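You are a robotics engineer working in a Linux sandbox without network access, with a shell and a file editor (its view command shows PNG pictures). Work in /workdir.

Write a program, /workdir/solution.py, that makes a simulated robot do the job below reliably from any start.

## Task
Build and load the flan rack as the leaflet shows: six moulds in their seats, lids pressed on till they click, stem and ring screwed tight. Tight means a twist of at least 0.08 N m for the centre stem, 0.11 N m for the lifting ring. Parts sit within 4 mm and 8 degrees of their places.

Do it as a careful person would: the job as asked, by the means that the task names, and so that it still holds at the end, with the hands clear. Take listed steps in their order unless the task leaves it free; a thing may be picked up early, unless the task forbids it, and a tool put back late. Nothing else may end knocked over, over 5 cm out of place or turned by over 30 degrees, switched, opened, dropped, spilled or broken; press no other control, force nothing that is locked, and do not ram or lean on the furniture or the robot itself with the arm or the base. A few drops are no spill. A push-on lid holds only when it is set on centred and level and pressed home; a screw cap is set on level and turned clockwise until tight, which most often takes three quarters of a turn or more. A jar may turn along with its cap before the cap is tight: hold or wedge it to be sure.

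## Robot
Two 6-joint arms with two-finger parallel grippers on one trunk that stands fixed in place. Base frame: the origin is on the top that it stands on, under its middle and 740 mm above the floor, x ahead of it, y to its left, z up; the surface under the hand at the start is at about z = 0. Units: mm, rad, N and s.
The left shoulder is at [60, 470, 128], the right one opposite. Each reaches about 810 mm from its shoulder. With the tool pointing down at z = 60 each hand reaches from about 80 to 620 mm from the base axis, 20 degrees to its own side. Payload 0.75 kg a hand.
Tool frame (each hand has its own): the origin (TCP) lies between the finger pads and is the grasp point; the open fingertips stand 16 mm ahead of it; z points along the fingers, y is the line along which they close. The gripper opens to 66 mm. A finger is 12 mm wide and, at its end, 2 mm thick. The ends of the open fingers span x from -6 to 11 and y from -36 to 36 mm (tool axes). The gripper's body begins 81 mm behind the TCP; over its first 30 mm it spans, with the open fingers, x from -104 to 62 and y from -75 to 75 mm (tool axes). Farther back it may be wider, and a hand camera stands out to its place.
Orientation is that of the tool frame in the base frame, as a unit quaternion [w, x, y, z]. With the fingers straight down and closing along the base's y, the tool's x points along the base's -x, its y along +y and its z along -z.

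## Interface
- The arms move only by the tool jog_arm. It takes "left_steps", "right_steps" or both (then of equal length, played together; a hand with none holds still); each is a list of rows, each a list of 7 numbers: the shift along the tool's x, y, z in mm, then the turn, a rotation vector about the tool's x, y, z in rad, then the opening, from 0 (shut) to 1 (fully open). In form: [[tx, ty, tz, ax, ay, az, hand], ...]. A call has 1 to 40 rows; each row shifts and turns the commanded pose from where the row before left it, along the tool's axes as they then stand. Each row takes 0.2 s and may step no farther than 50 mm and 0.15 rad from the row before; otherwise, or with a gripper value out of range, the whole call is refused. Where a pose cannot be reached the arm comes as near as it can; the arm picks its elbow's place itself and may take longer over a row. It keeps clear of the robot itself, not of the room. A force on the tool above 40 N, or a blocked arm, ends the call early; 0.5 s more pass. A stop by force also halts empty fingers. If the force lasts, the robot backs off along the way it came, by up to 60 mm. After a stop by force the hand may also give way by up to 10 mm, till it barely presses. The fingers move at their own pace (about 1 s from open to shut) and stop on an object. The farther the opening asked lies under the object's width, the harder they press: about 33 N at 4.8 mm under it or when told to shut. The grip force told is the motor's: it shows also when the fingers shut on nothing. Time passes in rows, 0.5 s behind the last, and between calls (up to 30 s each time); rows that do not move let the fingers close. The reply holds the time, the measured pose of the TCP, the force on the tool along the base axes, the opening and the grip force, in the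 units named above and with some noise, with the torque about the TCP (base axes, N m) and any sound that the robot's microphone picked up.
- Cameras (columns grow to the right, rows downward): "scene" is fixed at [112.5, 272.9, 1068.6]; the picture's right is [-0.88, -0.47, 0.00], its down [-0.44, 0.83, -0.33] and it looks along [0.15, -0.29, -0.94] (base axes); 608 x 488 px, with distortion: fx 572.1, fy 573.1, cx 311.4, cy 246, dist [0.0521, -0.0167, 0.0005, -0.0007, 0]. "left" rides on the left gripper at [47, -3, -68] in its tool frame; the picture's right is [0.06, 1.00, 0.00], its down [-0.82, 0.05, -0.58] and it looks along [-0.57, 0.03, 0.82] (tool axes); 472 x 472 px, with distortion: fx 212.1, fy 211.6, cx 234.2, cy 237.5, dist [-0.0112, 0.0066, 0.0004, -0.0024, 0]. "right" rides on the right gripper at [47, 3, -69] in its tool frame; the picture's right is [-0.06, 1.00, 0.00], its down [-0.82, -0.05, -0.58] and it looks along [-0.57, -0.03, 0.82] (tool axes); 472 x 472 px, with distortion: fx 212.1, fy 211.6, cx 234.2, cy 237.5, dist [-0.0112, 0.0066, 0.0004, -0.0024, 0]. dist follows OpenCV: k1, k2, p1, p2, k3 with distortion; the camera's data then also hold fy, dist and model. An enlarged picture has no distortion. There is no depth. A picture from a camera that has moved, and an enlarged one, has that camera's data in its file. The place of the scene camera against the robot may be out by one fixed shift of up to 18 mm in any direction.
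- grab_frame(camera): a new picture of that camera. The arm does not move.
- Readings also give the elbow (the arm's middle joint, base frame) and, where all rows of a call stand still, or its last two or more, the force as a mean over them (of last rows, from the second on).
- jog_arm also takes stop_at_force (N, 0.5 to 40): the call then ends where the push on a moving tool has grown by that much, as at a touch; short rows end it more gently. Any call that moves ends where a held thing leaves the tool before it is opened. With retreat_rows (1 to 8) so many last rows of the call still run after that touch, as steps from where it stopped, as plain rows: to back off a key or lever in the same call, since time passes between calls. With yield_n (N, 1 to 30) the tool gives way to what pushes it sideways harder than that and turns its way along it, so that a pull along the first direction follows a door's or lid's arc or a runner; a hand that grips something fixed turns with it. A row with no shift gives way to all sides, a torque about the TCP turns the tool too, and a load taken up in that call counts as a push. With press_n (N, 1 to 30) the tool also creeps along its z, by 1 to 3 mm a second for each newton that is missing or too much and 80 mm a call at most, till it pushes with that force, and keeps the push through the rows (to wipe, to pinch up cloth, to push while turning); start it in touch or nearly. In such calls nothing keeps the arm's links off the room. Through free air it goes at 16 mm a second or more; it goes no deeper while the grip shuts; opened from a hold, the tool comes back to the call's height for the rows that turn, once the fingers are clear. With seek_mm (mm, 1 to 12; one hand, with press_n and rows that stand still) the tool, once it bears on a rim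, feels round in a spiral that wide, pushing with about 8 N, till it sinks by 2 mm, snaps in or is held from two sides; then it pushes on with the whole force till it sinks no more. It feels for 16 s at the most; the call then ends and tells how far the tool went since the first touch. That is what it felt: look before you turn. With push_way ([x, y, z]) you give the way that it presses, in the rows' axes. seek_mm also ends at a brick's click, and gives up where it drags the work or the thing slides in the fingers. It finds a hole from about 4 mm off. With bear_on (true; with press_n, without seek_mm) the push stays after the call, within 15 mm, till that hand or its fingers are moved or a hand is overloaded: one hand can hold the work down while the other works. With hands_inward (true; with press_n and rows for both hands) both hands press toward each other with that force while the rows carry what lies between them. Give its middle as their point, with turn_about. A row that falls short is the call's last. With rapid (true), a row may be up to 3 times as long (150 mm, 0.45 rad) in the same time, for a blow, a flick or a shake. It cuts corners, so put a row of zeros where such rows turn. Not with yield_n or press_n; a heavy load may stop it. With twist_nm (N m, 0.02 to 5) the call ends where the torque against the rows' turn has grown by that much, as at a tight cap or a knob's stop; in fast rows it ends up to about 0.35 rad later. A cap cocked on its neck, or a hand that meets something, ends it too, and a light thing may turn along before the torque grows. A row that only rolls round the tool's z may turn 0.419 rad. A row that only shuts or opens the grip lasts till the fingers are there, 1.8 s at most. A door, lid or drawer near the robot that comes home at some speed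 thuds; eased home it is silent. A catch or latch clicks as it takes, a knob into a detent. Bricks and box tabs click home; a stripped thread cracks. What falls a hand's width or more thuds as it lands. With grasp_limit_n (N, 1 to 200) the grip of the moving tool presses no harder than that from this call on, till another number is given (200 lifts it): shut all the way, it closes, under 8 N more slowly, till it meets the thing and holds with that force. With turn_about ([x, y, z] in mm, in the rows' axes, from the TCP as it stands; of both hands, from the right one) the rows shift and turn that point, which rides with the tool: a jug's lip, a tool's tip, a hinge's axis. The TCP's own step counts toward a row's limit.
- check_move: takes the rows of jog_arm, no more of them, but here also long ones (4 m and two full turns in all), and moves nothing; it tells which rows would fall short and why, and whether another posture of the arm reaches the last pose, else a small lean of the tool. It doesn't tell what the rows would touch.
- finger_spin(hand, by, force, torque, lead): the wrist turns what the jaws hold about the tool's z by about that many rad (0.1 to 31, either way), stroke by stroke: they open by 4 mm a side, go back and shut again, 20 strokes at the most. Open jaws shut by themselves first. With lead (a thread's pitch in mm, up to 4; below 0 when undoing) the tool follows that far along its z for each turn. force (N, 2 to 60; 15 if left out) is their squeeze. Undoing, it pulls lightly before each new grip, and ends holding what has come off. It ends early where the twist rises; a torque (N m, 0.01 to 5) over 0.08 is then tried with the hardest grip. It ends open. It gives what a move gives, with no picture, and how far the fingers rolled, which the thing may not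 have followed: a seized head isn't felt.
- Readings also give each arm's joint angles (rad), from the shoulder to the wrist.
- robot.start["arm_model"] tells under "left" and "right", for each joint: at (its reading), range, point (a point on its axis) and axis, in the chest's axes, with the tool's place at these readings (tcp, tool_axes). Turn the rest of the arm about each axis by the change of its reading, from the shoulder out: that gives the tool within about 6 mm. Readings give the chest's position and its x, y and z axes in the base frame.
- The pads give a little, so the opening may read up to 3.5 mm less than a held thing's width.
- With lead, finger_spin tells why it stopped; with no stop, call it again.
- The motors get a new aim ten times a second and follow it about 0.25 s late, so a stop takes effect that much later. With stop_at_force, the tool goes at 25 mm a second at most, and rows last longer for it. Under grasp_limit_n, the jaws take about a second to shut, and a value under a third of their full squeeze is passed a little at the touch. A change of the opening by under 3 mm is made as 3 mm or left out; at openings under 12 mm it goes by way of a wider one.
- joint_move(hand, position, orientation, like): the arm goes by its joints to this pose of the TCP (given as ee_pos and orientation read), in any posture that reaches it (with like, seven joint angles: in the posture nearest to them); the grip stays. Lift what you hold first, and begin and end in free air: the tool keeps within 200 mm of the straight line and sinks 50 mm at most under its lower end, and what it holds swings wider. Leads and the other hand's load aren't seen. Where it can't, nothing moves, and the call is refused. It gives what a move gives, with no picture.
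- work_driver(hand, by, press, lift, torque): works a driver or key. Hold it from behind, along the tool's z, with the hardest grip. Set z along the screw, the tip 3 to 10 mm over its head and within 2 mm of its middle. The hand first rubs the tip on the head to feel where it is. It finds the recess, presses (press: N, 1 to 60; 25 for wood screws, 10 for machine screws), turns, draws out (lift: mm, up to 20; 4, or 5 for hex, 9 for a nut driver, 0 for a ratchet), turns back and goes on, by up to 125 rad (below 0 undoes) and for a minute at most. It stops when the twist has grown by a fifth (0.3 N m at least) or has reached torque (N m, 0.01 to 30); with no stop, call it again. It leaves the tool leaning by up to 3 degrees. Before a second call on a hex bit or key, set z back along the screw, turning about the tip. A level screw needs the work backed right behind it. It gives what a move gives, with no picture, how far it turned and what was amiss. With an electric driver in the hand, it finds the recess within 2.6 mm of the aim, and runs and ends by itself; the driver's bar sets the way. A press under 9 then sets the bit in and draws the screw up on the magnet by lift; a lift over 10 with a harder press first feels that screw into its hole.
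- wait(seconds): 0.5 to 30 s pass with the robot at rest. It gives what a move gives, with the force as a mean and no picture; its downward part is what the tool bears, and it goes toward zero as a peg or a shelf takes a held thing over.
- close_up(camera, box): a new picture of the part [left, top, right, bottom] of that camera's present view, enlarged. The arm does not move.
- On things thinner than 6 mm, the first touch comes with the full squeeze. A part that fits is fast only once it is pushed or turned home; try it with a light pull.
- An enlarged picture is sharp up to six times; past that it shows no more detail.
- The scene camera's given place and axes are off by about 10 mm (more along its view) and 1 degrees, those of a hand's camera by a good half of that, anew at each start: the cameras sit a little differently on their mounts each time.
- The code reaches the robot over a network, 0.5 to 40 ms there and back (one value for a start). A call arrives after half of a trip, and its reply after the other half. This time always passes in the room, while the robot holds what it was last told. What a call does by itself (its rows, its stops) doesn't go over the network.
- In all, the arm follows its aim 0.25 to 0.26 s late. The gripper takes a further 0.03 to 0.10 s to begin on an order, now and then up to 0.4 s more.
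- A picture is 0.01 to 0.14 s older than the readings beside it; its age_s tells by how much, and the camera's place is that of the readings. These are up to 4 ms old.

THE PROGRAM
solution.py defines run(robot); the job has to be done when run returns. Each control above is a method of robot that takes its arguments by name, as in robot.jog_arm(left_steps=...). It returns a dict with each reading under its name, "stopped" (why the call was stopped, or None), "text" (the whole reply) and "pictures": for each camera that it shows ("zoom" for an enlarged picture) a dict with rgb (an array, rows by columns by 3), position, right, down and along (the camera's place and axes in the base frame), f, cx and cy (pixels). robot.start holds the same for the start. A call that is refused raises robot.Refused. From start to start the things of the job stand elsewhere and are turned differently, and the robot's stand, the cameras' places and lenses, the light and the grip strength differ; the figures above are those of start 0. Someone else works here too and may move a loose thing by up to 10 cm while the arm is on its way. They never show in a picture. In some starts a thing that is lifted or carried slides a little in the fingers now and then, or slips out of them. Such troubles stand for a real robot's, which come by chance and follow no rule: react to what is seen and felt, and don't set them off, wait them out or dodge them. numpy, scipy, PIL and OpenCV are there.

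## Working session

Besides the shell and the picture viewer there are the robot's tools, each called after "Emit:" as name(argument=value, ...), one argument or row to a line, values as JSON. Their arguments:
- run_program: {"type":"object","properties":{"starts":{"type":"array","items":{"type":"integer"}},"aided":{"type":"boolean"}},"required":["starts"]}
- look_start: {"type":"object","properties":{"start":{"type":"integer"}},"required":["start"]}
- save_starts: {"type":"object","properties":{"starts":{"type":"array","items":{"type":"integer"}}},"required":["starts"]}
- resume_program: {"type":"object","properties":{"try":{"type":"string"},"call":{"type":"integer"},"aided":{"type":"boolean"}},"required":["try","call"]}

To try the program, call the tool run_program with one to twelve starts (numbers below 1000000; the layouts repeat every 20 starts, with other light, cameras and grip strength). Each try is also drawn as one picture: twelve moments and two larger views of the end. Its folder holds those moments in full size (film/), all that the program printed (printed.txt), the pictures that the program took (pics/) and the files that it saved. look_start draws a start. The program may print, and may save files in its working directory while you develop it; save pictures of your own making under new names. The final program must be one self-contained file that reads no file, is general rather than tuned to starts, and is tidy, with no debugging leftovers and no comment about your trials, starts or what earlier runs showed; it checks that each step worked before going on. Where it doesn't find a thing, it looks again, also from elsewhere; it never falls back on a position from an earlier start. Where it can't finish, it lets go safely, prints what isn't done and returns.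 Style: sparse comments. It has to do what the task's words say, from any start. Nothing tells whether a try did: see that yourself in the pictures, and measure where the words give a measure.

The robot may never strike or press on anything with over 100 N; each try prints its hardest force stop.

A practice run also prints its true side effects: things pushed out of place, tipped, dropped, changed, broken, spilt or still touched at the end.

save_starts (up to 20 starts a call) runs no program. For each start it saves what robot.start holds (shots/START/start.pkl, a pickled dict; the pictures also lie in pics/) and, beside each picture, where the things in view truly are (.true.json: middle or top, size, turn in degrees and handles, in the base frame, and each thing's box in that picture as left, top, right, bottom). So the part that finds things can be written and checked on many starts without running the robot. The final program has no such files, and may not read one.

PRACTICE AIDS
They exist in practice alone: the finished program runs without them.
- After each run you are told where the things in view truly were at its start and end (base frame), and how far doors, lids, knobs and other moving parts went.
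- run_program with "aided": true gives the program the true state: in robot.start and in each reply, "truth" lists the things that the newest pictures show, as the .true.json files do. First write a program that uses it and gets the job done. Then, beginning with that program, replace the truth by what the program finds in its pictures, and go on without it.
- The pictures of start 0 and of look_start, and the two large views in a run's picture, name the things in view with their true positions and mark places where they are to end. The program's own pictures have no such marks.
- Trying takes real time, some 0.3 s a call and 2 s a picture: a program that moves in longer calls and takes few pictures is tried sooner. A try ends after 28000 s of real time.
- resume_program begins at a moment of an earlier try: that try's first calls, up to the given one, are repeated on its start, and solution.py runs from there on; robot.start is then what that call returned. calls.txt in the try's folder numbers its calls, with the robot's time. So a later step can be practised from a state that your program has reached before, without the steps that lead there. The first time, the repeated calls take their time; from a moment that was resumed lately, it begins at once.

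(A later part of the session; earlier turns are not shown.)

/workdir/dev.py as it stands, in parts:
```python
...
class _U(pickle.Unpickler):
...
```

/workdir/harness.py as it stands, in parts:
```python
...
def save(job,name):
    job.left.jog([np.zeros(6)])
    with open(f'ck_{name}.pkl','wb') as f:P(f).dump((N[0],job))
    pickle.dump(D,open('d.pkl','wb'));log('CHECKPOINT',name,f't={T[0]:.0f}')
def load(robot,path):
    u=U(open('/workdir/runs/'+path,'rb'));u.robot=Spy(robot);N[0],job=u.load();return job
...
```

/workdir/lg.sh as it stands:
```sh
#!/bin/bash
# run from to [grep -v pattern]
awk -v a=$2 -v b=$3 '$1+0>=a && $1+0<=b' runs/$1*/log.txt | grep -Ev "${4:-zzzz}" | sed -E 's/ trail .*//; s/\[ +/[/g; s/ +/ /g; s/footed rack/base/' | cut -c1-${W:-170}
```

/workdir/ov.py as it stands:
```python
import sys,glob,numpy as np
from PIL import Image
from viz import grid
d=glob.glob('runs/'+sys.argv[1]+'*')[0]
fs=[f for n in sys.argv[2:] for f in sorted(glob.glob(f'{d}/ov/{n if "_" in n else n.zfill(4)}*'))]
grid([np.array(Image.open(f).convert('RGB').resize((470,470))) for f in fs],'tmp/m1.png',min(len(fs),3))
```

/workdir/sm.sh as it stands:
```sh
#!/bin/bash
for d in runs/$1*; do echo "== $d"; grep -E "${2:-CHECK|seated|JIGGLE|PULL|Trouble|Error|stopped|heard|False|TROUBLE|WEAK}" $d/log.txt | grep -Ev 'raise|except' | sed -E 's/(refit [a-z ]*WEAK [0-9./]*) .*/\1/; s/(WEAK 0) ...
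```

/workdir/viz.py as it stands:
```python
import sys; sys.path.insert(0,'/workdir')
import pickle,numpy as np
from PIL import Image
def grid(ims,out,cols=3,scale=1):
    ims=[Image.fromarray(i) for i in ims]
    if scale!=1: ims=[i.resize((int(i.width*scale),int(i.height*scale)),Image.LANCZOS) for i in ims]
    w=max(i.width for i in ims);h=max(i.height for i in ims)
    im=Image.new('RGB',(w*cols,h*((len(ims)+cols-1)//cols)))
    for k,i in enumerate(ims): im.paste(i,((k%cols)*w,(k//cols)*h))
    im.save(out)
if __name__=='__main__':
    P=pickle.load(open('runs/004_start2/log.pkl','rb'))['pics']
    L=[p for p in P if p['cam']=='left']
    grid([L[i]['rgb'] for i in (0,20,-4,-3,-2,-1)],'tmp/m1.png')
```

Emit:
run_program(
  starts=[0,1,5,13],
)

```text
start 0: the program ran to its end; ended at 1196 s after 696 calls; force stops 0; side effects: fl mould0 is still touched; picture: runs/023_start0/film.png
truly, at the start (base frame, mm): footed flan rack middle [307.0, 53.0, 15.0], turned 88.0 degrees; pillar middle [285.0, 190.0, 47.0], turned -90.0 degrees; pillar middle [375.0, 190.0, 47.0], turned -90.0 degrees; pillar middle [465.0, 190.0, 47.0], turned -90.0 degrees; upper flan rack middle [402.0, -151.0, 20.0], turned -96.0 degrees; flan mould middle [280.0, 365.0, 28.0], turned -90.0 degrees; flan mould middle [264.0, 267.0, 28.0], turned 45.0 degrees; flan mould middle [375.0, 365.0, 28.0], turned -90.0 degrees; flan mould middle [375.0, 277.0, 28.0], turned -90.0 degrees; flan mould middle [470.0, 365.0, 28.0], turned -90.0 degrees; flan mould middle [470.0, 277.0, 28.0], turned -90.0 degrees; stem sleeve middle [374.0, -266.0, 25.0], turned -169.0 degrees; mould lid middle [302.0, -377.0, 19.0], turned -87.0 degrees; mould lid middle [306.0, -467.0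, 19.0], turned -87.0 degrees; mould lid middle [381.0, -329.0, 19.0], turned 86.0 degrees; mould lid middle [401.0, -463.0, 19.0], turned -87.0 degrees
truly, at the end (base frame, mm): footed flan rack middle [214.0, -4.0, 15.0], turned 89.0 degrees; pillar middle [249.0, 56.0, 54.0], turned 164.0 degrees; pillar middle [247.0, -64.0, 54.0], turned -105.0 degrees; upper flan rack middle [214.0, -3.0, 96.0], turned -31.0 degrees; flan mould middle [292.0, 356.0, 64.0], turned -87.0 degrees; flan mould middle [375.0, 365.0, 28.0], turned -90.0 degrees; flan mould middle [470.0, 365.0, 28.0], turned -90.0 degrees; stem sleeve middle [214.0, -3.0, 125.0], turned -111.0 degrees; mould lid middle [401.0, -463.0, 19.0], turned -87.0 degrees; mould lid middle [518.0, -371.0, 19.0], turned 109.0 degrees; mould lid middle [531.0, -467.0, 19.0], turned -121.0 degrees; lifting ring middle [214.0, -4.0, 168.0], turned -11.0 degrees; flan rack board middle [375.0, 285.0, 4.0], turned -90.0 degrees; flan rack board middle [397.0, -381.0, 9.0], turned -87.0 degrees; cork trivet middle [402.0, -152.0, 4.0], turned -96.0 degrees; yellow t-shirt middle [658.0, 384.0, 36.0], its own corners (two of the hem, then the upper outer ends) [[579.0, 379.0, 5.0], [651.0, 389.0, 5.0], [707.0, 286.0, 5.0], [603.0, 461.0, 5.0]], the middle of its top edge [742.0, 362.0, 9.0], 20% lying open
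the left arm can't get there: looking again
the left arm can't get there: looking again
the left arm can't get there: looking again
the left arm can't get there: looking again
the left arm can't get there: looking again
core.Trouble: the left arm can't get there

start 1: the program ran to its end; ended at 1321 s after 788 calls; force stops 0; side effects: none; picture: runs/023_start1/film.png
truly, at the start (base frame, mm): footed flan rack middle [228.0, 24.0, 15.0], turned 170.0 degrees; pillar middle [225.0, 228.0, 47.0], turned -91.0 degrees; pillar middle [315.0, 228.0, 47.0], turned -91.0 degrees; pillar middle [405.0, 227.0, 47.0], turned -91.0 degrees; upper flan rack middle [424.0, -6.0, 20.0], turned -90.0 degrees; flan mould middle [222.0, 403.0, 28.0], turned -91.0 degrees; flan mould middle [221.0, 315.0, 28.0], turned -91.0 degrees; flan mould middle [317.0, 403.0, 28.0], turned -91.0 degrees; flan mould middle [316.0, 315.0, 28.0], turned -91.0 degrees; flan mould middle [412.0, 402.0, 28.0], turned -91.0 degrees; flan mould middle [411.0, 314.0, 28.0], turned -91.0 degrees; stem sleeve middle [315.0, -195.0, 9.0], turned 171.0 degrees; mould lid middle [253.0, -325.0, 19.0], turned -95.0 degrees; mould lid middle [246.0, -415.0, 19.0], turned -95.0 degrees; mould lid middle [348.0, -333.0, 19.0], turned -95.0 degrees; mould lid middle [340.0, -422.0, 19.0], turned -95.0 degrees
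truly, at the end (base frame, mm): footed flan rack middle [222.0, 2.0, 15.0], turned -149.0 degrees; pillar middle [255.0, 63.0, 55.0], turned 165.0 degrees; pillar middle [154.0, 0.0, 54.0], turned -121.0 degrees; pillar middle [258.0, -56.0, 54.0], turned -16.0 degrees; upper flan rack middle [223.0, 3.0, 96.0], turned -28.0 degrees; flan mould middle [198.0, 50.0, 112.0], turned -148.0 degrees; flan mould middle [198.0, 44.0, 36.0], turned -121.0 degrees; flan mould middle [317.0, 403.0, 28.0], turned -91.0 degrees; stem sleeve middle [222.0, 2.0, 125.0], turned -34.0 degrees; mould lid middle [198.0, 44.0, 62.0], turned -6.0 degrees; mould lid middle [340.0, -423.0, 19.0], turned -95.0 degrees; mould lid middle [475.0, -325.0, 19.0], turned 76.0 degrees; mould lid middle [482.0, -446.0, 17.0], turned -120.0 degrees; lifting ring middle [222.0, 2.0, 168.0], turned 43.0 degrees; flan rack board middle [347.0, -341.0, 9.0], turned -95.0 degrees; flan rack board middle [316.0, 323.0, 4.0], turned -91.0 degrees
the right arm can't get there: looking again
the right arm can't get there: looking again
the right arm can't get there: looking again
the ring is not in its place: looking again
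the mould is not in its place: looking again
the mould is not in its place: looking again
the mould is not where it was: looking again
core.Trouble: the left arm can't get there

start 5: the program ran to its end; ended at 1257 s after 726 calls; force stops 0; side effects: none; picture: runs/023_start5/film.png
truly, at the start (base frame, mm): footed flan rack middle [225.0, 83.0, 15.0], turned -177.0 degrees; pillar middle [230.0, 277.0, 47.0], turned -92.0 degrees; pillar middle [320.0, 275.0, 47.0], turned -92.0 degrees; pillar middle [410.0, 272.0, 47.0], turned -92.0 degrees; upper flan rack middle [415.0, 7.0, 20.0], turned -93.0 degrees; flan mould middle [230.0, 452.0, 28.0], turned -92.0 degrees; flan mould middle [227.0, 364.0, 28.0], turned -92.0 degrees; flan mould middle [325.0, 450.0, 28.0], turned -92.0 degrees; flan mould middle [322.0, 362.0, 28.0], turned -92.0 degrees; flan mould middle [420.0, 447.0, 28.0], turned -92.0 degrees; flan mould middle [417.0, 359.0, 28.0], turned -92.0 degrees; stem sleeve middle [299.0, -191.0, 25.0], turned -117.0 degrees; mould lid middle [230.0, -278.0, 19.0], turned -86.0 degrees; mould lid middle [235.0, -368.0, 19.0], turned -86.0 degrees; mould lid middle [324.0, -272.0, 19.0], turned -86.0 degrees; mould lid middle [401.0, -360.0, 19.0], turned -87.0 degrees
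truly, at the end (base frame, mm): footed flan rack middle [203.0, -8.0, 15.0], turned -151.0 degrees; pillar middle [238.0, 51.0, 54.0], turned 163.0 degrees; pillar middle [134.0, -7.0, 54.0], turned -137.0 degrees; pillar middle [236.0, -68.0, 54.0], turned -91.0 degrees; upper flan rack middle [203.0, -8.0, 96.0], turned -30.0 degrees; flan mould middle [180.0, 32.0, 108.0], turned -151.0 degrees; flan mould middle [325.0, 450.0, 28.0], turned -92.0 degrees; flan mould middle [420.0, 447.0, 28.0], turned -92.0 degrees; stem sleeve middle [203.0, -8.0, 125.0], turned -71.0 degrees; mould lid middle [235.0, -368.0, 19.0], turned -87.0 degrees; mould lid middle [401.0, -360.0, 19.0], turned -87.0 degrees; mould lid middle [485.0, -374.0, 15.0], turned -7.0 degrees; lifting ring middle [203.0, -8.0, 168.0], turned 50.0 degrees; flan rack board middle [325.0, -280.0, 9.0], turned -87.0 degrees; cork trivet middle [415.0, 7.0, 4.0], turned -93.0 degrees; flan rack leaflet middle [623.0, 48.0, 133.0], turned -89.0 degrees
the pillar doesn't go into its place: looking again
the ring doesn't go into its place: looking again
the ring doesn't go into its place: looking again
the mould is not in its place: looking again
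the mould is not where it was: looking again
core.Trouble: the rack is not to be seen

start 13: the program ran to its end; ended at 1206 s after 700 calls; force stops 0; side effects: fl mould0 is still touched; picture: runs/023_start13/film.png
truly, at the start (base frame, mm): footed flan rack middle [222.0, 44.0, 15.0], turned -6.0 degrees; pillar middle [237.0, 240.0, 47.0], turned -92.0 degrees; pillar middle [327.0, 237.0, 47.0], turned -92.0 degrees; pillar middle [417.0, 234.0, 47.0], turned -92.0 degrees; upper flan rack middle [418.0, -62.0, 20.0], turned -94.0 degrees; flan mould middle [238.0, 415.0, 28.0], turned -92.0 degrees; flan mould middle [231.0, 314.0, 28.0], turned -175.0 degrees; flan mould middle [333.0, 412.0, 28.0], turned -92.0 degrees; flan mould middle [330.0, 324.0, 28.0], turned -92.0 degrees; flan mould middle [428.0, 409.0, 28.0], turned -92.0 degrees; flan mould middle [481.0, 204.0, 24.0], turned 180.0 degrees; stem sleeve middle [399.0, -186.0, 17.0], turned 116.0 degrees; mould lid middle [221.0, -312.0, 19.0], turned 118.0 degrees; mould lid middle [230.0, -397.0, 19.0], turned -90.0 degrees; mould lid middle [415.0, -308.0, 19.0], turned 56.0 degrees; mould lid middle [348.0, -421.0, 19.0], turned -53.0 degrees
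truly, at the end (base frame, mm): footed flan rack middle [220.0, 2.0, 15.0], turned -30.0 degrees; pillar middle [151.0, 1.0, 54.0], turned -136.0 degrees; pillar middle [255.0, -58.0, 54.0], turned -106.0 degrees; upper flan rack middle [220.0, 1.0, 96.0], turned -29.0 degrees; flan mould middle [250.0, 406.0, 65.0], turned -92.0 degrees; flan mould middle [333.0, 412.0, 28.0], turned -92.0 degrees; flan mould middle [428.0, 409.0, 28.0], turned -92.0 degrees; stem sleeve middle [220.0, 2.0, 125.0], turned 148.0 degrees; mould lid middle [230.0, -397.0, 19.0], turned -90.0 degrees; mould lid middle [197.0, -38.0, 62.0], turned 104.0 degrees; mould lid middle [348.0, -421.0, 19.0], turned -53.0 degrees; mould lid middle [197.0, 44.0, 62.0], turned -119.0 degrees; mould lid middle [465.0, -397.0, 19.0], turned 179.0 degrees; centre stem middle [220.0, 2.0, 85.0], turned -59.0 degrees; lifting ring middle [221.0, 2.0, 168.0], turned 179.0 degrees; flan rack board middle [330.0, 332.0, 4.0], turned -92.0 degrees
the ring slipped: looking again
the left arm can't get there: looking again
the left arm can't get there: looking again
the left arm can't get there: looking again
the left arm can't get there: looking again
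the left arm can't get there: looking again
core.Trouble: the left arm can't get there
```

```bash
cd /workdir; ./sm.sh 023 'CHECK|JIGGLE|PULL|stopped|TROUBLE|WEAK|crack|thud|yaw.*(inf| [0-9]{2,}\.[0-9]*$)'
```

```text
== runs/023_start0
 90 <prepare>122; 110 <centre>151; 175 twist; 186 twist; 188 PULL [0.1, -0.0, 0.1] 0.0; 192 <stem>323; 254 <moulds>441; 264 yaw 225.0 12.5; 287 yaw 135.0 16.6; 311 yaw 0.0 16.6; 343 <lids>590; 406 <pillars>692; 438 <upper>743; 463 <sleeve>782; 486 ring WEAK 0,27/140; 498 ring WEAK 0,30/125; 511 ring WEAK 0,26/133; 521 ring WEAK 0,29/129; 531 ring WEAK 0,26/131; 542 ring WEAK 0,29/129; 555 ring WEAK 0,29/127; 568 ring WEAK 0,31/130; 578 ring WEAK 0,30/126; 582 twist; 588 ring WEAK 0,28/123; 595 twist; 597 PULL [0.0, 0.0, 0.2] 0.0; 602 <ring>1034; 611 TROUBLE Trouble("the left arm can't get there"); 615 TROUBLE Trouble("the left arm can't get there"); 635 TROUBLE Trouble("the left arm can't get there"); 655 TROUBLE Trouble("the left arm can't get there"); 675 TROUBLE Trouble("the left arm can't get there"); 696 TROUBLE Trouble("the left arm can't get there");
== runs/023_start1
 94 <prepare>126; 113 <centre>155; 183 twist; 193 twist; 195 PULL [0.0, 0.0, 0.1] 0.0; 199 <stem>335; 261 <moulds>455; 270 yaw 119.9 13.3; 298 yaw 0.0 15.6; 322 yaw 255.0 15.3; 341 <lids>586; 402 <pillars>681; 443 <upper>749; 471 <sleeve>804; 475 TROUBLE Trouble("the right arm can't get there"); 489 TROUBLE Trouble("the right arm can't get there"); 509 TROUBLE Trouble("the right arm can't get there"); 525 ring WEAK 0,31/208; 546 ring WEAK 0,27/130; 558 ring WEAK 0,26/111; 571 ring WEAK 0,28/118; 581 ring WEAK 0,28/116; 592 ring WEAK 0,29/113; 602 ring WEAK 0,32/110; 612 ring WEAK 0,27/110; 622 ring WEAK 0,30/111; 632 ring WEAK 0,31/110; 639 twist; 645 ring WEAK 0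,25/109; 645 TROUBLE Trouble('the ring is not in its place'); 653 ring WEAK 0,33/119; 658 twist; 664 ring WEAK 0,30/121; 671 twist; 673 PULL [-0.3, -0.0, 0.2] 0.0; 678 <ring>1157; 701 TROUBLE Trouble('the mould is not in its place'); 741 upper rack WEAK 0,19/162; 741 mould WEAK 0,10/420; 741 TROUBLE Trouble('the mould is not in its place'); 746 upper rack WEAK 0,18/410; 751 mould WEAK 0,16/358; 751 TROUBLE Lost('the mould is not where it was'); 770 mould WEAK 0,33/450; 772 mould WEAK 0,17/424; 774 mould WEAK 0,14/433; 776 mould WEAK 0,07/432;
== runs/023_start13
 85 ring WEAK 0,30/192; 103 <prepare>133; 122 <centre>161; 189 twist; 199 twist; 201 PULL [-0.0, -0.0, 0.0] 0.0; 205 <stem>338; 266 <moulds>457; 275 yaw 105.0 11.5; 301 yaw 225.0 14.0; 326 yaw 0.0 13.8; 343 <lids>581; 405 <pillars>681; 437 <upper>734; 463 <sleeve>775; 465 ring WEAK 0,26/184; 467 ring WEAK 0,32/208; 472 TROUBLE Trouble('the ring slipped'); 490 ring WEAK 0,25/211; 493 ring WEAK 0,30/149; 584 twist; 596 twist; 598 PULL [-0.2, -0.0, 0.2] 0.0; 603 <ring>1027; 612 TROUBLE Trouble("the left arm can't get there"); 616 TROUBLE Trouble("the left arm can't get there"); 636 TROUBLE Trouble("the left arm can't get there"); 657 TROUBLE Trouble("the left arm can't get there"); 679 TROUBLE Trouble("the left arm can't get there"); 700 TROUBLE Trouble("the left arm can't get there");
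== runs/023_start5
 49 pillar WEAK 0,32/172; 96 <prepare>128; 117 <centre>158; 187 twist; 197 twist; 199 PULL [-0.0, -0.1, 0.2] 0.0; 203 <stem>346; 262 <moulds>463; 272 yaw 345.0 16.3; 295 yaw 119.9 13.6; 323 yaw 0.0 15.7; 342 <lids>593; 374 footed rack WEAK 0,32/194; 415 footed rack WEAK 0,31/88; 421 TROUBLE Trouble("the pillar doesn't go into its place"); 437 <pillars>757; 469 <upper>810; 493 <sleeve>843; 522 TROUBLE Trouble("the ring doesn't go into its place"); 551 TROUBLE Trouble("the ring doesn't go into its place"); 587 ring WEAK 0,26/141; 612 ring WEAK 0,31/123; 632 ring WEAK 0,31/123; 642 ring WEAK 0,32/125; 652 ring WEAK 0,32/122; 666 twist; 672 ring WEAK 0,30/125; 678 twist; 680 PULL [0.0, -0.1, 0.2] 0.0; 685 <ring>1197; 707 mould WEAK 0,28/433; 707 TROUBLE Trouble('the mould is not in its place'); 712 upper rack WEAK 0,26/540; 714 mould WEAK 0,16/428; 714 TROUBLE Lost('the mould is not where it was'); 719 upper rack WEAK 0,17/535; 720 upper rack WEAK 0,23/404; 722 upper rack WEAK 0,15/522; 723 upper rack WEAK 0,19/441; 725 upper rack WEAK 0,14/524; 726 upper rack WEAK 0,18/445;
```

View /workdir/runs/023_start5/film.png

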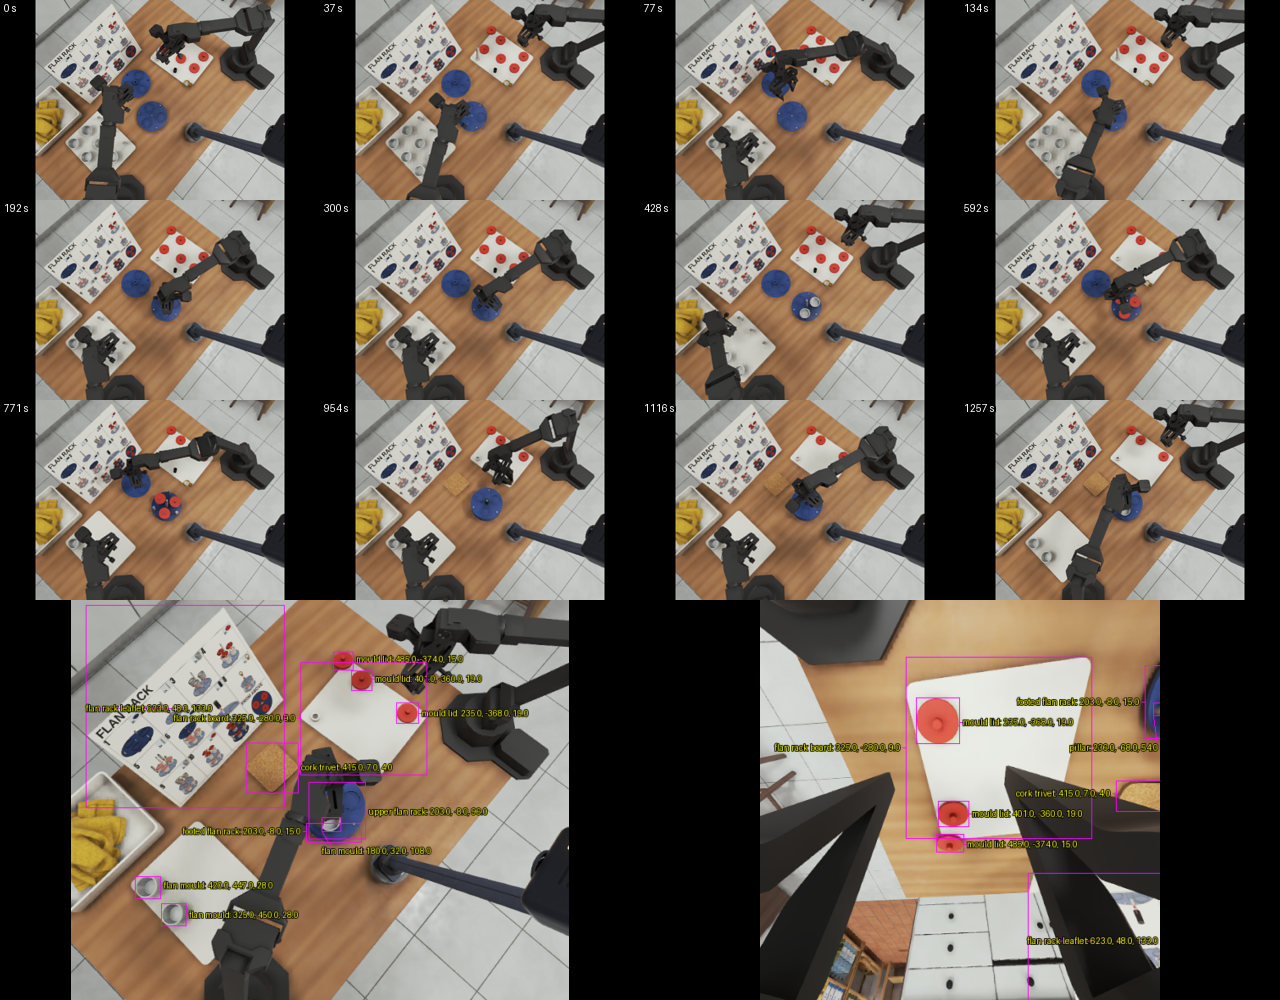

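```bash
cd /workdir; ./lg.sh 023_start5 692 712 'sink'; ./lg.sh 023_start0 609 611; grep -A30 Traceback runs/023_start0/log.txt | grep -E 'line .* in' | tail -5;  python3 ov.py 023_start5 0697_fit 0699_fit 0707_fit 0712_fit 0714_fit 0719_fit; ls runs/023_start5/ov | tail -22 | tr '\n' ' '
```

```text
 693 lift left [0.0 0.0 34.0] miss [-1.2 -0.3 2.6]
 694 held mould True ['0.50/409', '0.50/409'] pad [3.9 0.1 10.0] axis [-12.1 -0.2] moved [0.2 0.2 0.2] open 49.7
 694 yaw 239.99999999999997 0.2459282473570581
 695 travel left [175.9 59.5 168.9] t167.2 y-53 miss [0.9 4.1 -4.1] room 27 t=1217
 696 held mould True ['0.49/409', '0.49/409'] pad [4.0 0.1 9.8] axis [-12.1 -0.2] moved [0.1 -0.0 -0.1] open 49.7
 696 refit upper rack 0.52/218 [213.9 -3.0 84.6] t4.7 y60 moved [0.6 -0.1 1.3] [-0.4 -0.1 -0.4]
 697 lower left [191.0 36.3 154.7] miss [2.4 2.7 3.0] [0.8 -1.3 0.2]
 698 held mould True ['0.48/409', '0.48/409'] pad [4.0 0.1 9.8] axis [-12.1 -0.0] moved [0.0 -0.1 0.0] open 49.7
 698 refit upper rack 0.50/230 [214.5 -2.8 84.1] t8.2 y61 moved [0.7 0.2 0.1] [-0.4 0.4 0.5]
 699 lower left [191.4 36.6 138.0] miss [0.2 0.5 -0.0] [-0.2 -0.2 0.0]
 699 offset 0 [0.5 -0.1 7.2]
 706 lift left [-2.3 2.5 29.8] miss [-4.0 -0.3 -1.4]
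 707 refit upper rack 0.38/480 [216.0 -2.2 83.0] t14.3 y58 moved [1.5 0.5 0.6] [-1.4 0.9 -3.0]
 707 refit mould WEAK 0.28/433 [191.1 35.8 87.9] t24.5 y-64 moved [-1.4 -3.1 6.7] [0.1 2.6 -1.6]
 707 seated mould [-6.7 1.7 5.7] 33.67094483639448
 707 TROUBLE Trouble('the mould is not in its place')
 710 lift left [0.0 0.0 69.6] miss [-2.8 0.1 -1.1]
 711 travel left [216.1 11.6 220.1] t172.0 y-72 miss [-3.6 0.8 -4.8] room 26 t=1237
 712 refit upper rack WEAK 0.26/540 [213.9 -5.4 77.8] t24.3 y61 moved [-2.0 -3.5 -0.4] [-0.6 0.1 3.3]
 610 lift left [0.0 0.0 34.0] miss [-0.5 0.0 1.5]
 611 held mould True ['0.54/425', '0.54/425'] pad [4.2 -0.0 9.3] axis [-12.0 0.1] moved [0.9 -0.1 0.2] open 51.4
 611 yaw 225.0 2.0818298194467935
 611 TROUBLE Trouble("the left arm can't get there")
  File "/workdir/core.py", line 1560, in install
  File "/workdir/core.py", line 1281, in place
  File "/workdir/harness.py", line 37, in g
  File "/workdir/core.py", line 998, in travel
  File "/workdir/core.py", line 825, in move
0652_fit_upper.jpg 0662_fit_ring.jpg 0662_fit_upper.jpg 0672_fit_ring.jpg 0672_fit_upper.jpg 0688_fit_mould.jpg 0690_fit_mould.jpg 0694_held_mould.jpg 0696_fit_upper.jpg 0696_held_mould.jpg 0698_fit_upper.jpg 0698_held_mould.jpg 0707_fit_mould.jpg 0707_fit_upper.jpg 0712_fit_upper.jpg 0714_fit_mould.jpg 0719_fit_upper.jpg 0720_fit_upper.jpg 0722_fit_upper.jpg 0723_fit_upper.jpg 0725_fit_upper.jpg 0726_fit_upper.jpg 
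```

View /workdir/tmp/m1.png

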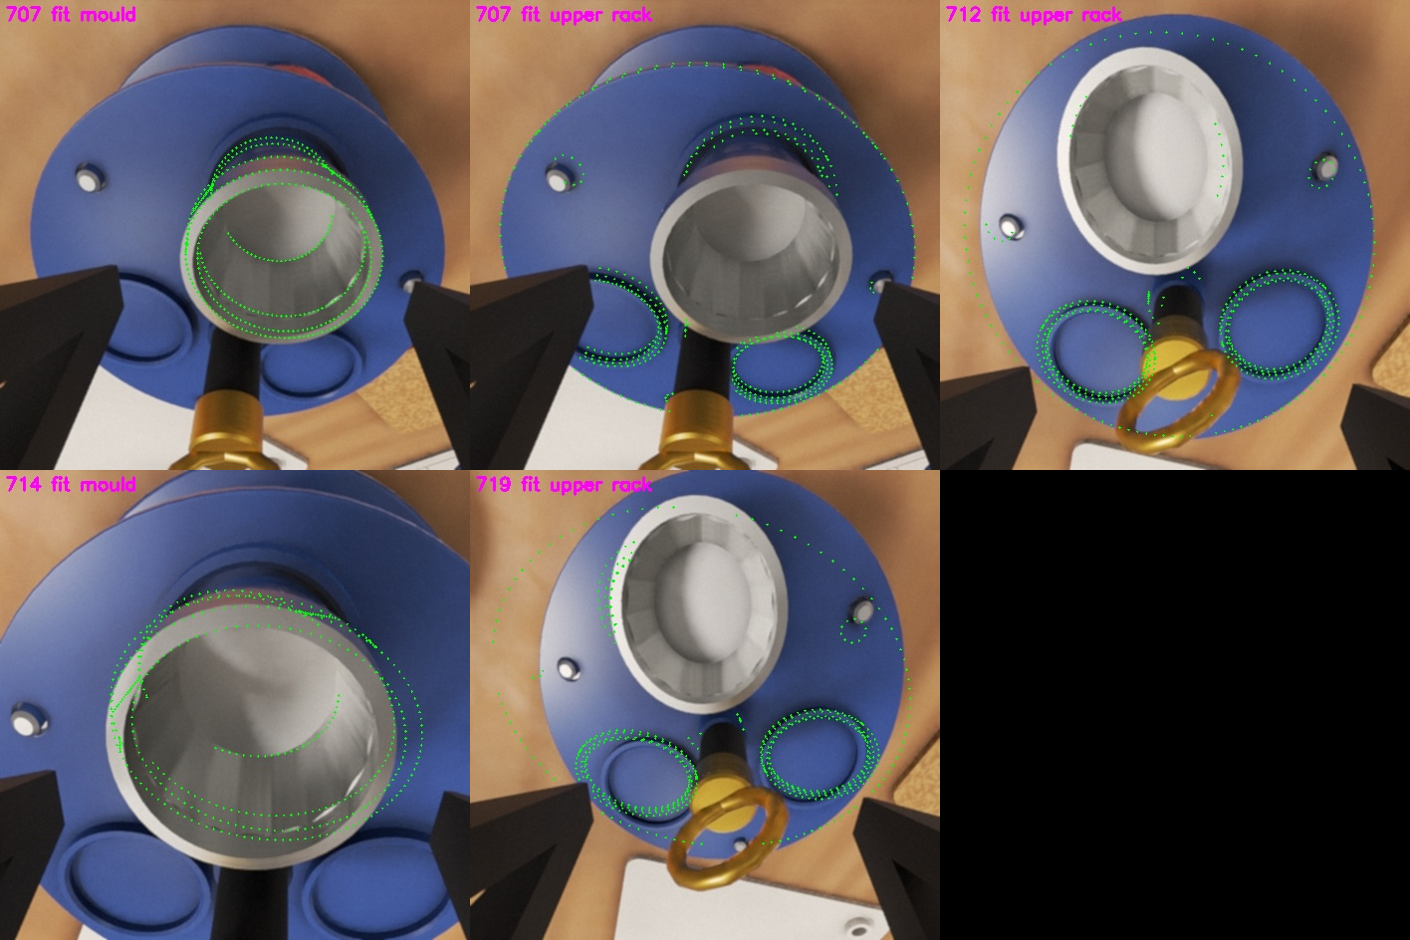

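```bash
cd /workdir; ./lg.sh 023_start5 494 524 'upper rack' | cut -c1-130; echo; ./lg.sh 023_start5 565 587 'upper rack|lower' | cut -c1-130; echo; ./lg.sh 023_start13 463 472 | cut -c1-130; ./lg.sh 023_start1 472 475| cut -c1-130; python3 ov.py 023_start5 0501_held 0503_held 0512_held 0587_fit_ring 0415_fit 0374_fit
```

```text
 494 travel right [202.2 -177.5 69.9] t142.2 y15 miss [2.5 5.3 2.4] room 20 t=850
 495 refit ring 0.39/223 [187.1 -181.6 18.8] t101.0 y110 moved [0.3 -0.0 -1.5] [4.8 -0.6 -0.1]
 496 lower right [202.5 -178.0 47.9] miss [2.6 4.0 7.1] [1.1 -0.8 0.2]
 497 refit ring 0.39/222 [187.1 -181.4 18.9] t101.1 y109 moved [-0.1 0.2 0.2] [-0.2 0.0 -0.1]
 498 lower right [202.4 -177.8 24.0] miss [0.1 1.3 -0.2] [0.1 0.1 -0.1]
 500 lift right [0.0 0.0 34.0] miss [1.9 -1.1 -1.1]
 501 held ring True ['0.12/157', '0.56/155'] pad [1.2 0.2 6.2] axis [-52.5 0.6] moved [-1.8 0.1 -3.7] open 21.0
 501 yaw 0.0 3.872581476374461
 502 travel right [209.1 -1.8 198.0] t113.8 y-27 miss [3.1 1.7 -2.2] room 30 t=865
 503 held ring True ['0.40/112', '0.53/107'] pad [-1.0 -0.2 9.2] axis [-51.1 0.1] moved [-2.5 -0.3 3.4] open 21.0
 504 lower right [206.7 0.9 183.4] miss [1.7 1.3 -4.2] [-0.6 -0.4 0.4]
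 505 held ring True ['0.53/109', '0.54/108'] pad [-1.3 -0.3 9.5] axis [-51.0 -0.1] moved [-0.3 -0.0 0.3] open 21.0
 506 lower right [205.8 2.3 169.0] miss [1.3 -0.3 4.0] [0.5 0.0 -0.1]
 507 lower right [205.8 2.3 169.0] miss [0.2 -0.0 2.1] [0.4 -0.0 0.1]
 507 offset 1 [0.2 -0.2 14.1]
 508 sink 14.1 8.7
 509 sink 8.7 8.7
 511 lift right [0.0 0.0 17.3] miss [0.1 0.4 -0.9]
 512 held ring True ['0.53/108', '0.55/108'] pad [-1.5 -0.3 9.6] axis [-51.0 -0.1] moved [-0.2 -0.0 0.1] open 21.0
 513 lower right [206.0 2.4 169.2] miss [-1.4 0.1 2.2] [-0.1 0.1 -0.1]
 514 lower right [206.0 2.4 169.2] miss [0.1 -0.6 -0.9] [-0.3 -0.0 -0.2]
 514 offset 1 [-0.6 -0.5 11.1]
 515 sink 11.1 8.4
 517 lift right [0.0 0.0 17.5] miss [0.7 -0.1 -4.6]
 518 held ring True ['0.55/108', '0.54/108'] pad [-1.5 -0.3 9.7] axis [-51.0 -0.1] moved [-0.1 -0.0 0.1] open 21.0
 519 lower right [206.1 2.4 169.1] miss [-0.5 -0.1 -0.5] [-0.1 -0.1 0.5]
 519 offset 0 [-0.3 0.3 11.5]
 520 sink 11.5 8.6
 522 lift right [0.0 0.0 17.4] miss [-0.3 0.3 -0.9]
 522 TROUBLE Trouble("the ring doesn't go into its place")
 524 lift right [0.0 0.0 48.4] miss [-0.2 -0.2 1.6]

 565 refit ring 0.40/223 [187.1 -181.9 18.5] t101.0 y110 moved [0.2 -0.3 2.0] [0.9 -0.2 0.4]
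 567 refit ring 0.38/221 [187.0 -181.9 21.3] t103.0 y112 moved [-0.1 -0.1 2.9] [1.4 2.5 -0.5]
 570 lift right [0.0 0.0 34.0] miss [1.5 -0.8 -1.8]
 571 held ring True ['0.53/151', '0.56/150'] pad [1.2 0.0 7.7] axis [-51.8 0.1] moved [-1.3 0.0 -1.4] open 21.0
 571 yaw 59.99999999999999 4.579221143342229
 572 travel right [207.2 -6.5 198.3] t115.2 y28 miss [3.6 0.7 0.1] room 30 t=989
 573 held ring True ['0.50/106', '0.55/106'] pad [0.2 -0.0 9.1] axis [-51.2 -1.0] moved [-1.1 0.1 1.6] open 21.0
 575 held ring True ['0.42/105', '0.48/106'] pad [0.6 0.1 8.5] axis [-51.2 -0.6] moved [0.4 0.1 -0.6] open 21.0
 578 offset 2 [-0.1 -0.8 12.5]
 579 sink 12.5 2.5
 580 sink 2.5 0.8
 583 lift right [-14.1 -7.3 25.5] miss [-1.7 0.4 -1.0]
 584 refit ring 0.54/120 [214.1 -2.4 146.0] t1.2 y120 moved [0.2 -0.4 0.5] [0.6 -1.0 -0.2]
 584 seated ring [-0.2 -0.3 0.5] 1.1955534470707432
 585 travel right [213.5 -2.1 222.0] t178.8 y-52 miss [-1.1 0.2 -2.2] room 25 t=1014
 587 refit ring WEAK 0.26/141 [213.7 -3.7 146.9] t0.9 y117 moved [0.5 -0.0 0.3] [-0.1 0.3 -2.9]
 587 screwed [0.0 -0.8 62.9]

 463 CHECKPOINT sleeve t=775
 464 travel right [118.8 -210.7 67.6] t142.1 y112 miss [-0.3 3.5 2.3] room 24 t=780
 465 refit ring WEAK 0.26/184 [114.4 -199.3 13.7] t103.6 y22 moved [0.1 0.3 -1.2] [2.0 -3.1 -1.1]
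 466 lower right [118.3 -210.7 45.2] miss [0.2 -3.9 4.7] [0.9 -1.0 -0.5]
 467 refit ring WEAK 0.32/208 [114.5 -199.6 14.0] t104.1 y22 moved [0.1 -0.3 0.3] [0.7 -0.1 -0.1]
 468 lower right [118.4 -211.1 21.4] miss [1.2 -0.4 -0.9] [-0.4 0.2 -0.6]
 469 lower right [118.4 -211.1 21.4] miss [-0.5 0.3 0.2] [-0.1 -0.0 0.3]
 471 lift right [0.0 0.0 34.0] miss [0.2 0.6 1.2]
 472 held ring False ['0.12/190', '0.13/197'] pad [2.7 0.0 9.6] axis [51.9 0.0] moved [0.0 0.0 0.0] open 21.4
 472 TROUBLE Trouble('the ring slipped')
 472 travel right [73.4 -220.1 67.1] t146.7 y99 miss [3.9 0.7 2.4] room 24 t=809
 473 refit ring 0.35/198 [71.8 -209.5 13.7] t103.6 y6 moved [-0.0 -0.5 -0.5] [0.7 -3.0 -0.9]
 474 lower right [72.8 -220.7 45.5] miss [3.5 -7.1 -3.0] [-0.1 -0.6 -0.4]
 475 refit ring 0.37/207 [72.3 -209.8 14.0] t104.4 y9 moved [0.5 -0.3 0.3] [1.1 -2.1 -0.6]
 475 TROUBLE Trouble("the right arm can't get there")
 472 held ring False ['0.12/190', '0.13/197'] pad [2.7 0.0 9.6] axis [51.9 0.0] moved [0.0 0.0 0.0] open 21.4
 472 TROUBLE Trouble('the ring slipped')
 474 lift right [0.0 0.0 70.0] miss [-0.4 -1.0 1.2]
 475 travel right [226.1 27.5 239.2] t172.0 y72 miss [2.1 1.1 -4.5] room 30 t=798
```

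View /workdir/tmp/m1.png

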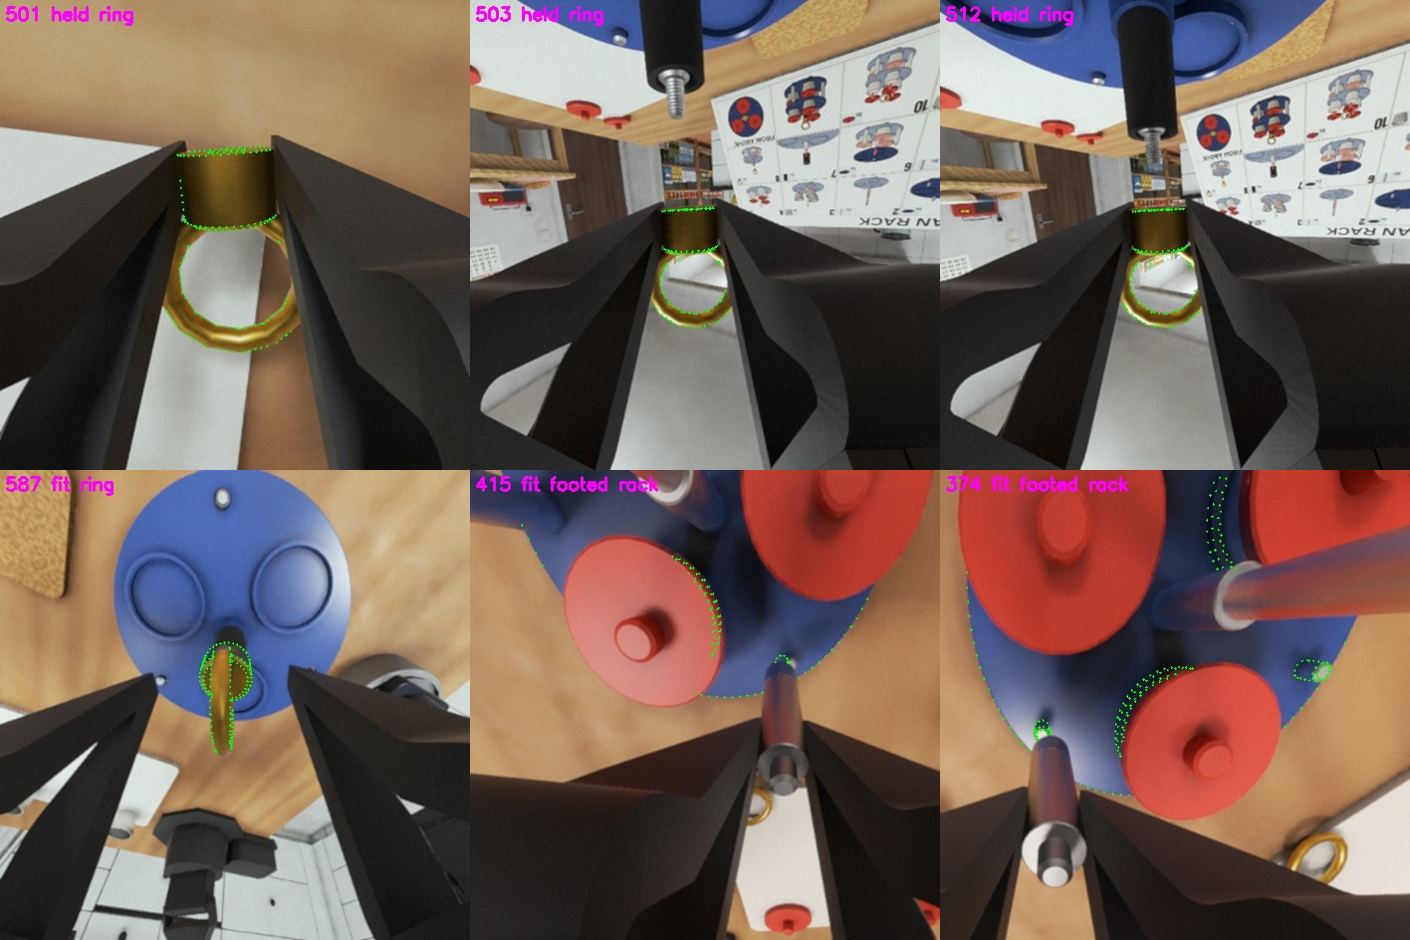

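```bash
cd /workdir; ./lg.sh 023_start5 392 433 'sink|lower|lift|held|travel' | cut -c1-130; cat >> dev.py <<'E'
def saved(run,pat):
    out=[]
    for f in sorted(glob.glob(f'runs/{run}/vw/{pat}*')):
        sh,pose,v=_U(open(f,'rb')).load();v.rgb=cv2.imdecode(v.rgb,1).astype(np.float32);v.name=f.split('/')[-1];out.append((sh,pose,v))
    return out
E
python3 ov.py 023_start13 0467_fit 0472_held 0493_held; cp tmp/m1.png tmp/m2.png; python3 ov.py 023_start5 0399_fit 0401_fit 0407_fit; python3 -c "
from PIL import Image
a,b=Image.open('/workdir/tmp/m2.png'),Image.open('/workdir/tmp/m1.png');c=Image.new('RGB',(1410,940));c.paste(a,(0,0));c.paste(b,(0,470));c.save('/workdir/tmp/m1.png')"
```

```text
 394 yaw 300.0 2.9201371802900606
 396 refit base 0.48/65 [212.8 -2.4 0.5] t0.6 y59 moved [-0.4 -0.3 -0.9] [0.0 -0.6 -1.6]
 398 refit base 0.34/66 [212.6 -2.6 0.5] t1.0 y57 moved [-0.2 -0.1 0.1] [0.1 -0.4 -1.3]
 403 offset 4 [-0.8 -0.1 19.7]
 408 refit base 0.35/88 [212.8 -2.2 0.6] t1.0 y56 moved [0.2 0.4 0.0] [-0.1 -0.1 -1.3]
 410 offset 1 [0.2 0.1 19.5]
 415 refit base WEAK 0.31/88 [213.0 -2.3 0.7] t0.7 y57 moved [0.2 -0.1 0.1] [-0.1 0.3 1.1]
 417 offset 1 [-0.3 0.2 18.8]
 421 TROUBLE Trouble("the pillar doesn't go into its place")
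 425 refit base 0.37/270 [213.5 -2.3 1.4] t0.3 y60 moved [0.5 -0.0 0.8] [-0.1 0.4 3.2]
 425 yaw 300.0 2.1049356103095644
 427 refit base 0.41/81 [213.0 -2.4 0.4] t0.7 y60 moved [-0.4 -0.0 -1.0] [0.1 -0.4 -0.4]
 429 refit base 0.34/116 [213.1 -2.2 0.2] t0.4 y60 moved [0.1 0.1 -0.2] [-0.1 0.3 0.5]
 430 offset 0 [0.2 0.8 15.6]Traceback (most recent call last):
  File "/workdir/ov.py", line 6, in <module>
    grid([np.array(Image.open(f).convert('RGB').resize((470,470))) for f in fs],'tmp/m1.png',min(len(fs),3))
    ~~~~^^^^^^^^^^^^^^^^^^^^^^^^^^^^^^^^^^^^^^^^^^^^^^^^^^^^^^^^^^^^^^^^^^^^^^^^^^^^^^^^^^^^^^^^^^^^^^^^^^^^
  File "/workdir/viz.py", line 7, in grid
    w=max(i.width for i in ims);h=max(i.height for i in ims)
ValueError: max() iterable argument is empty
```

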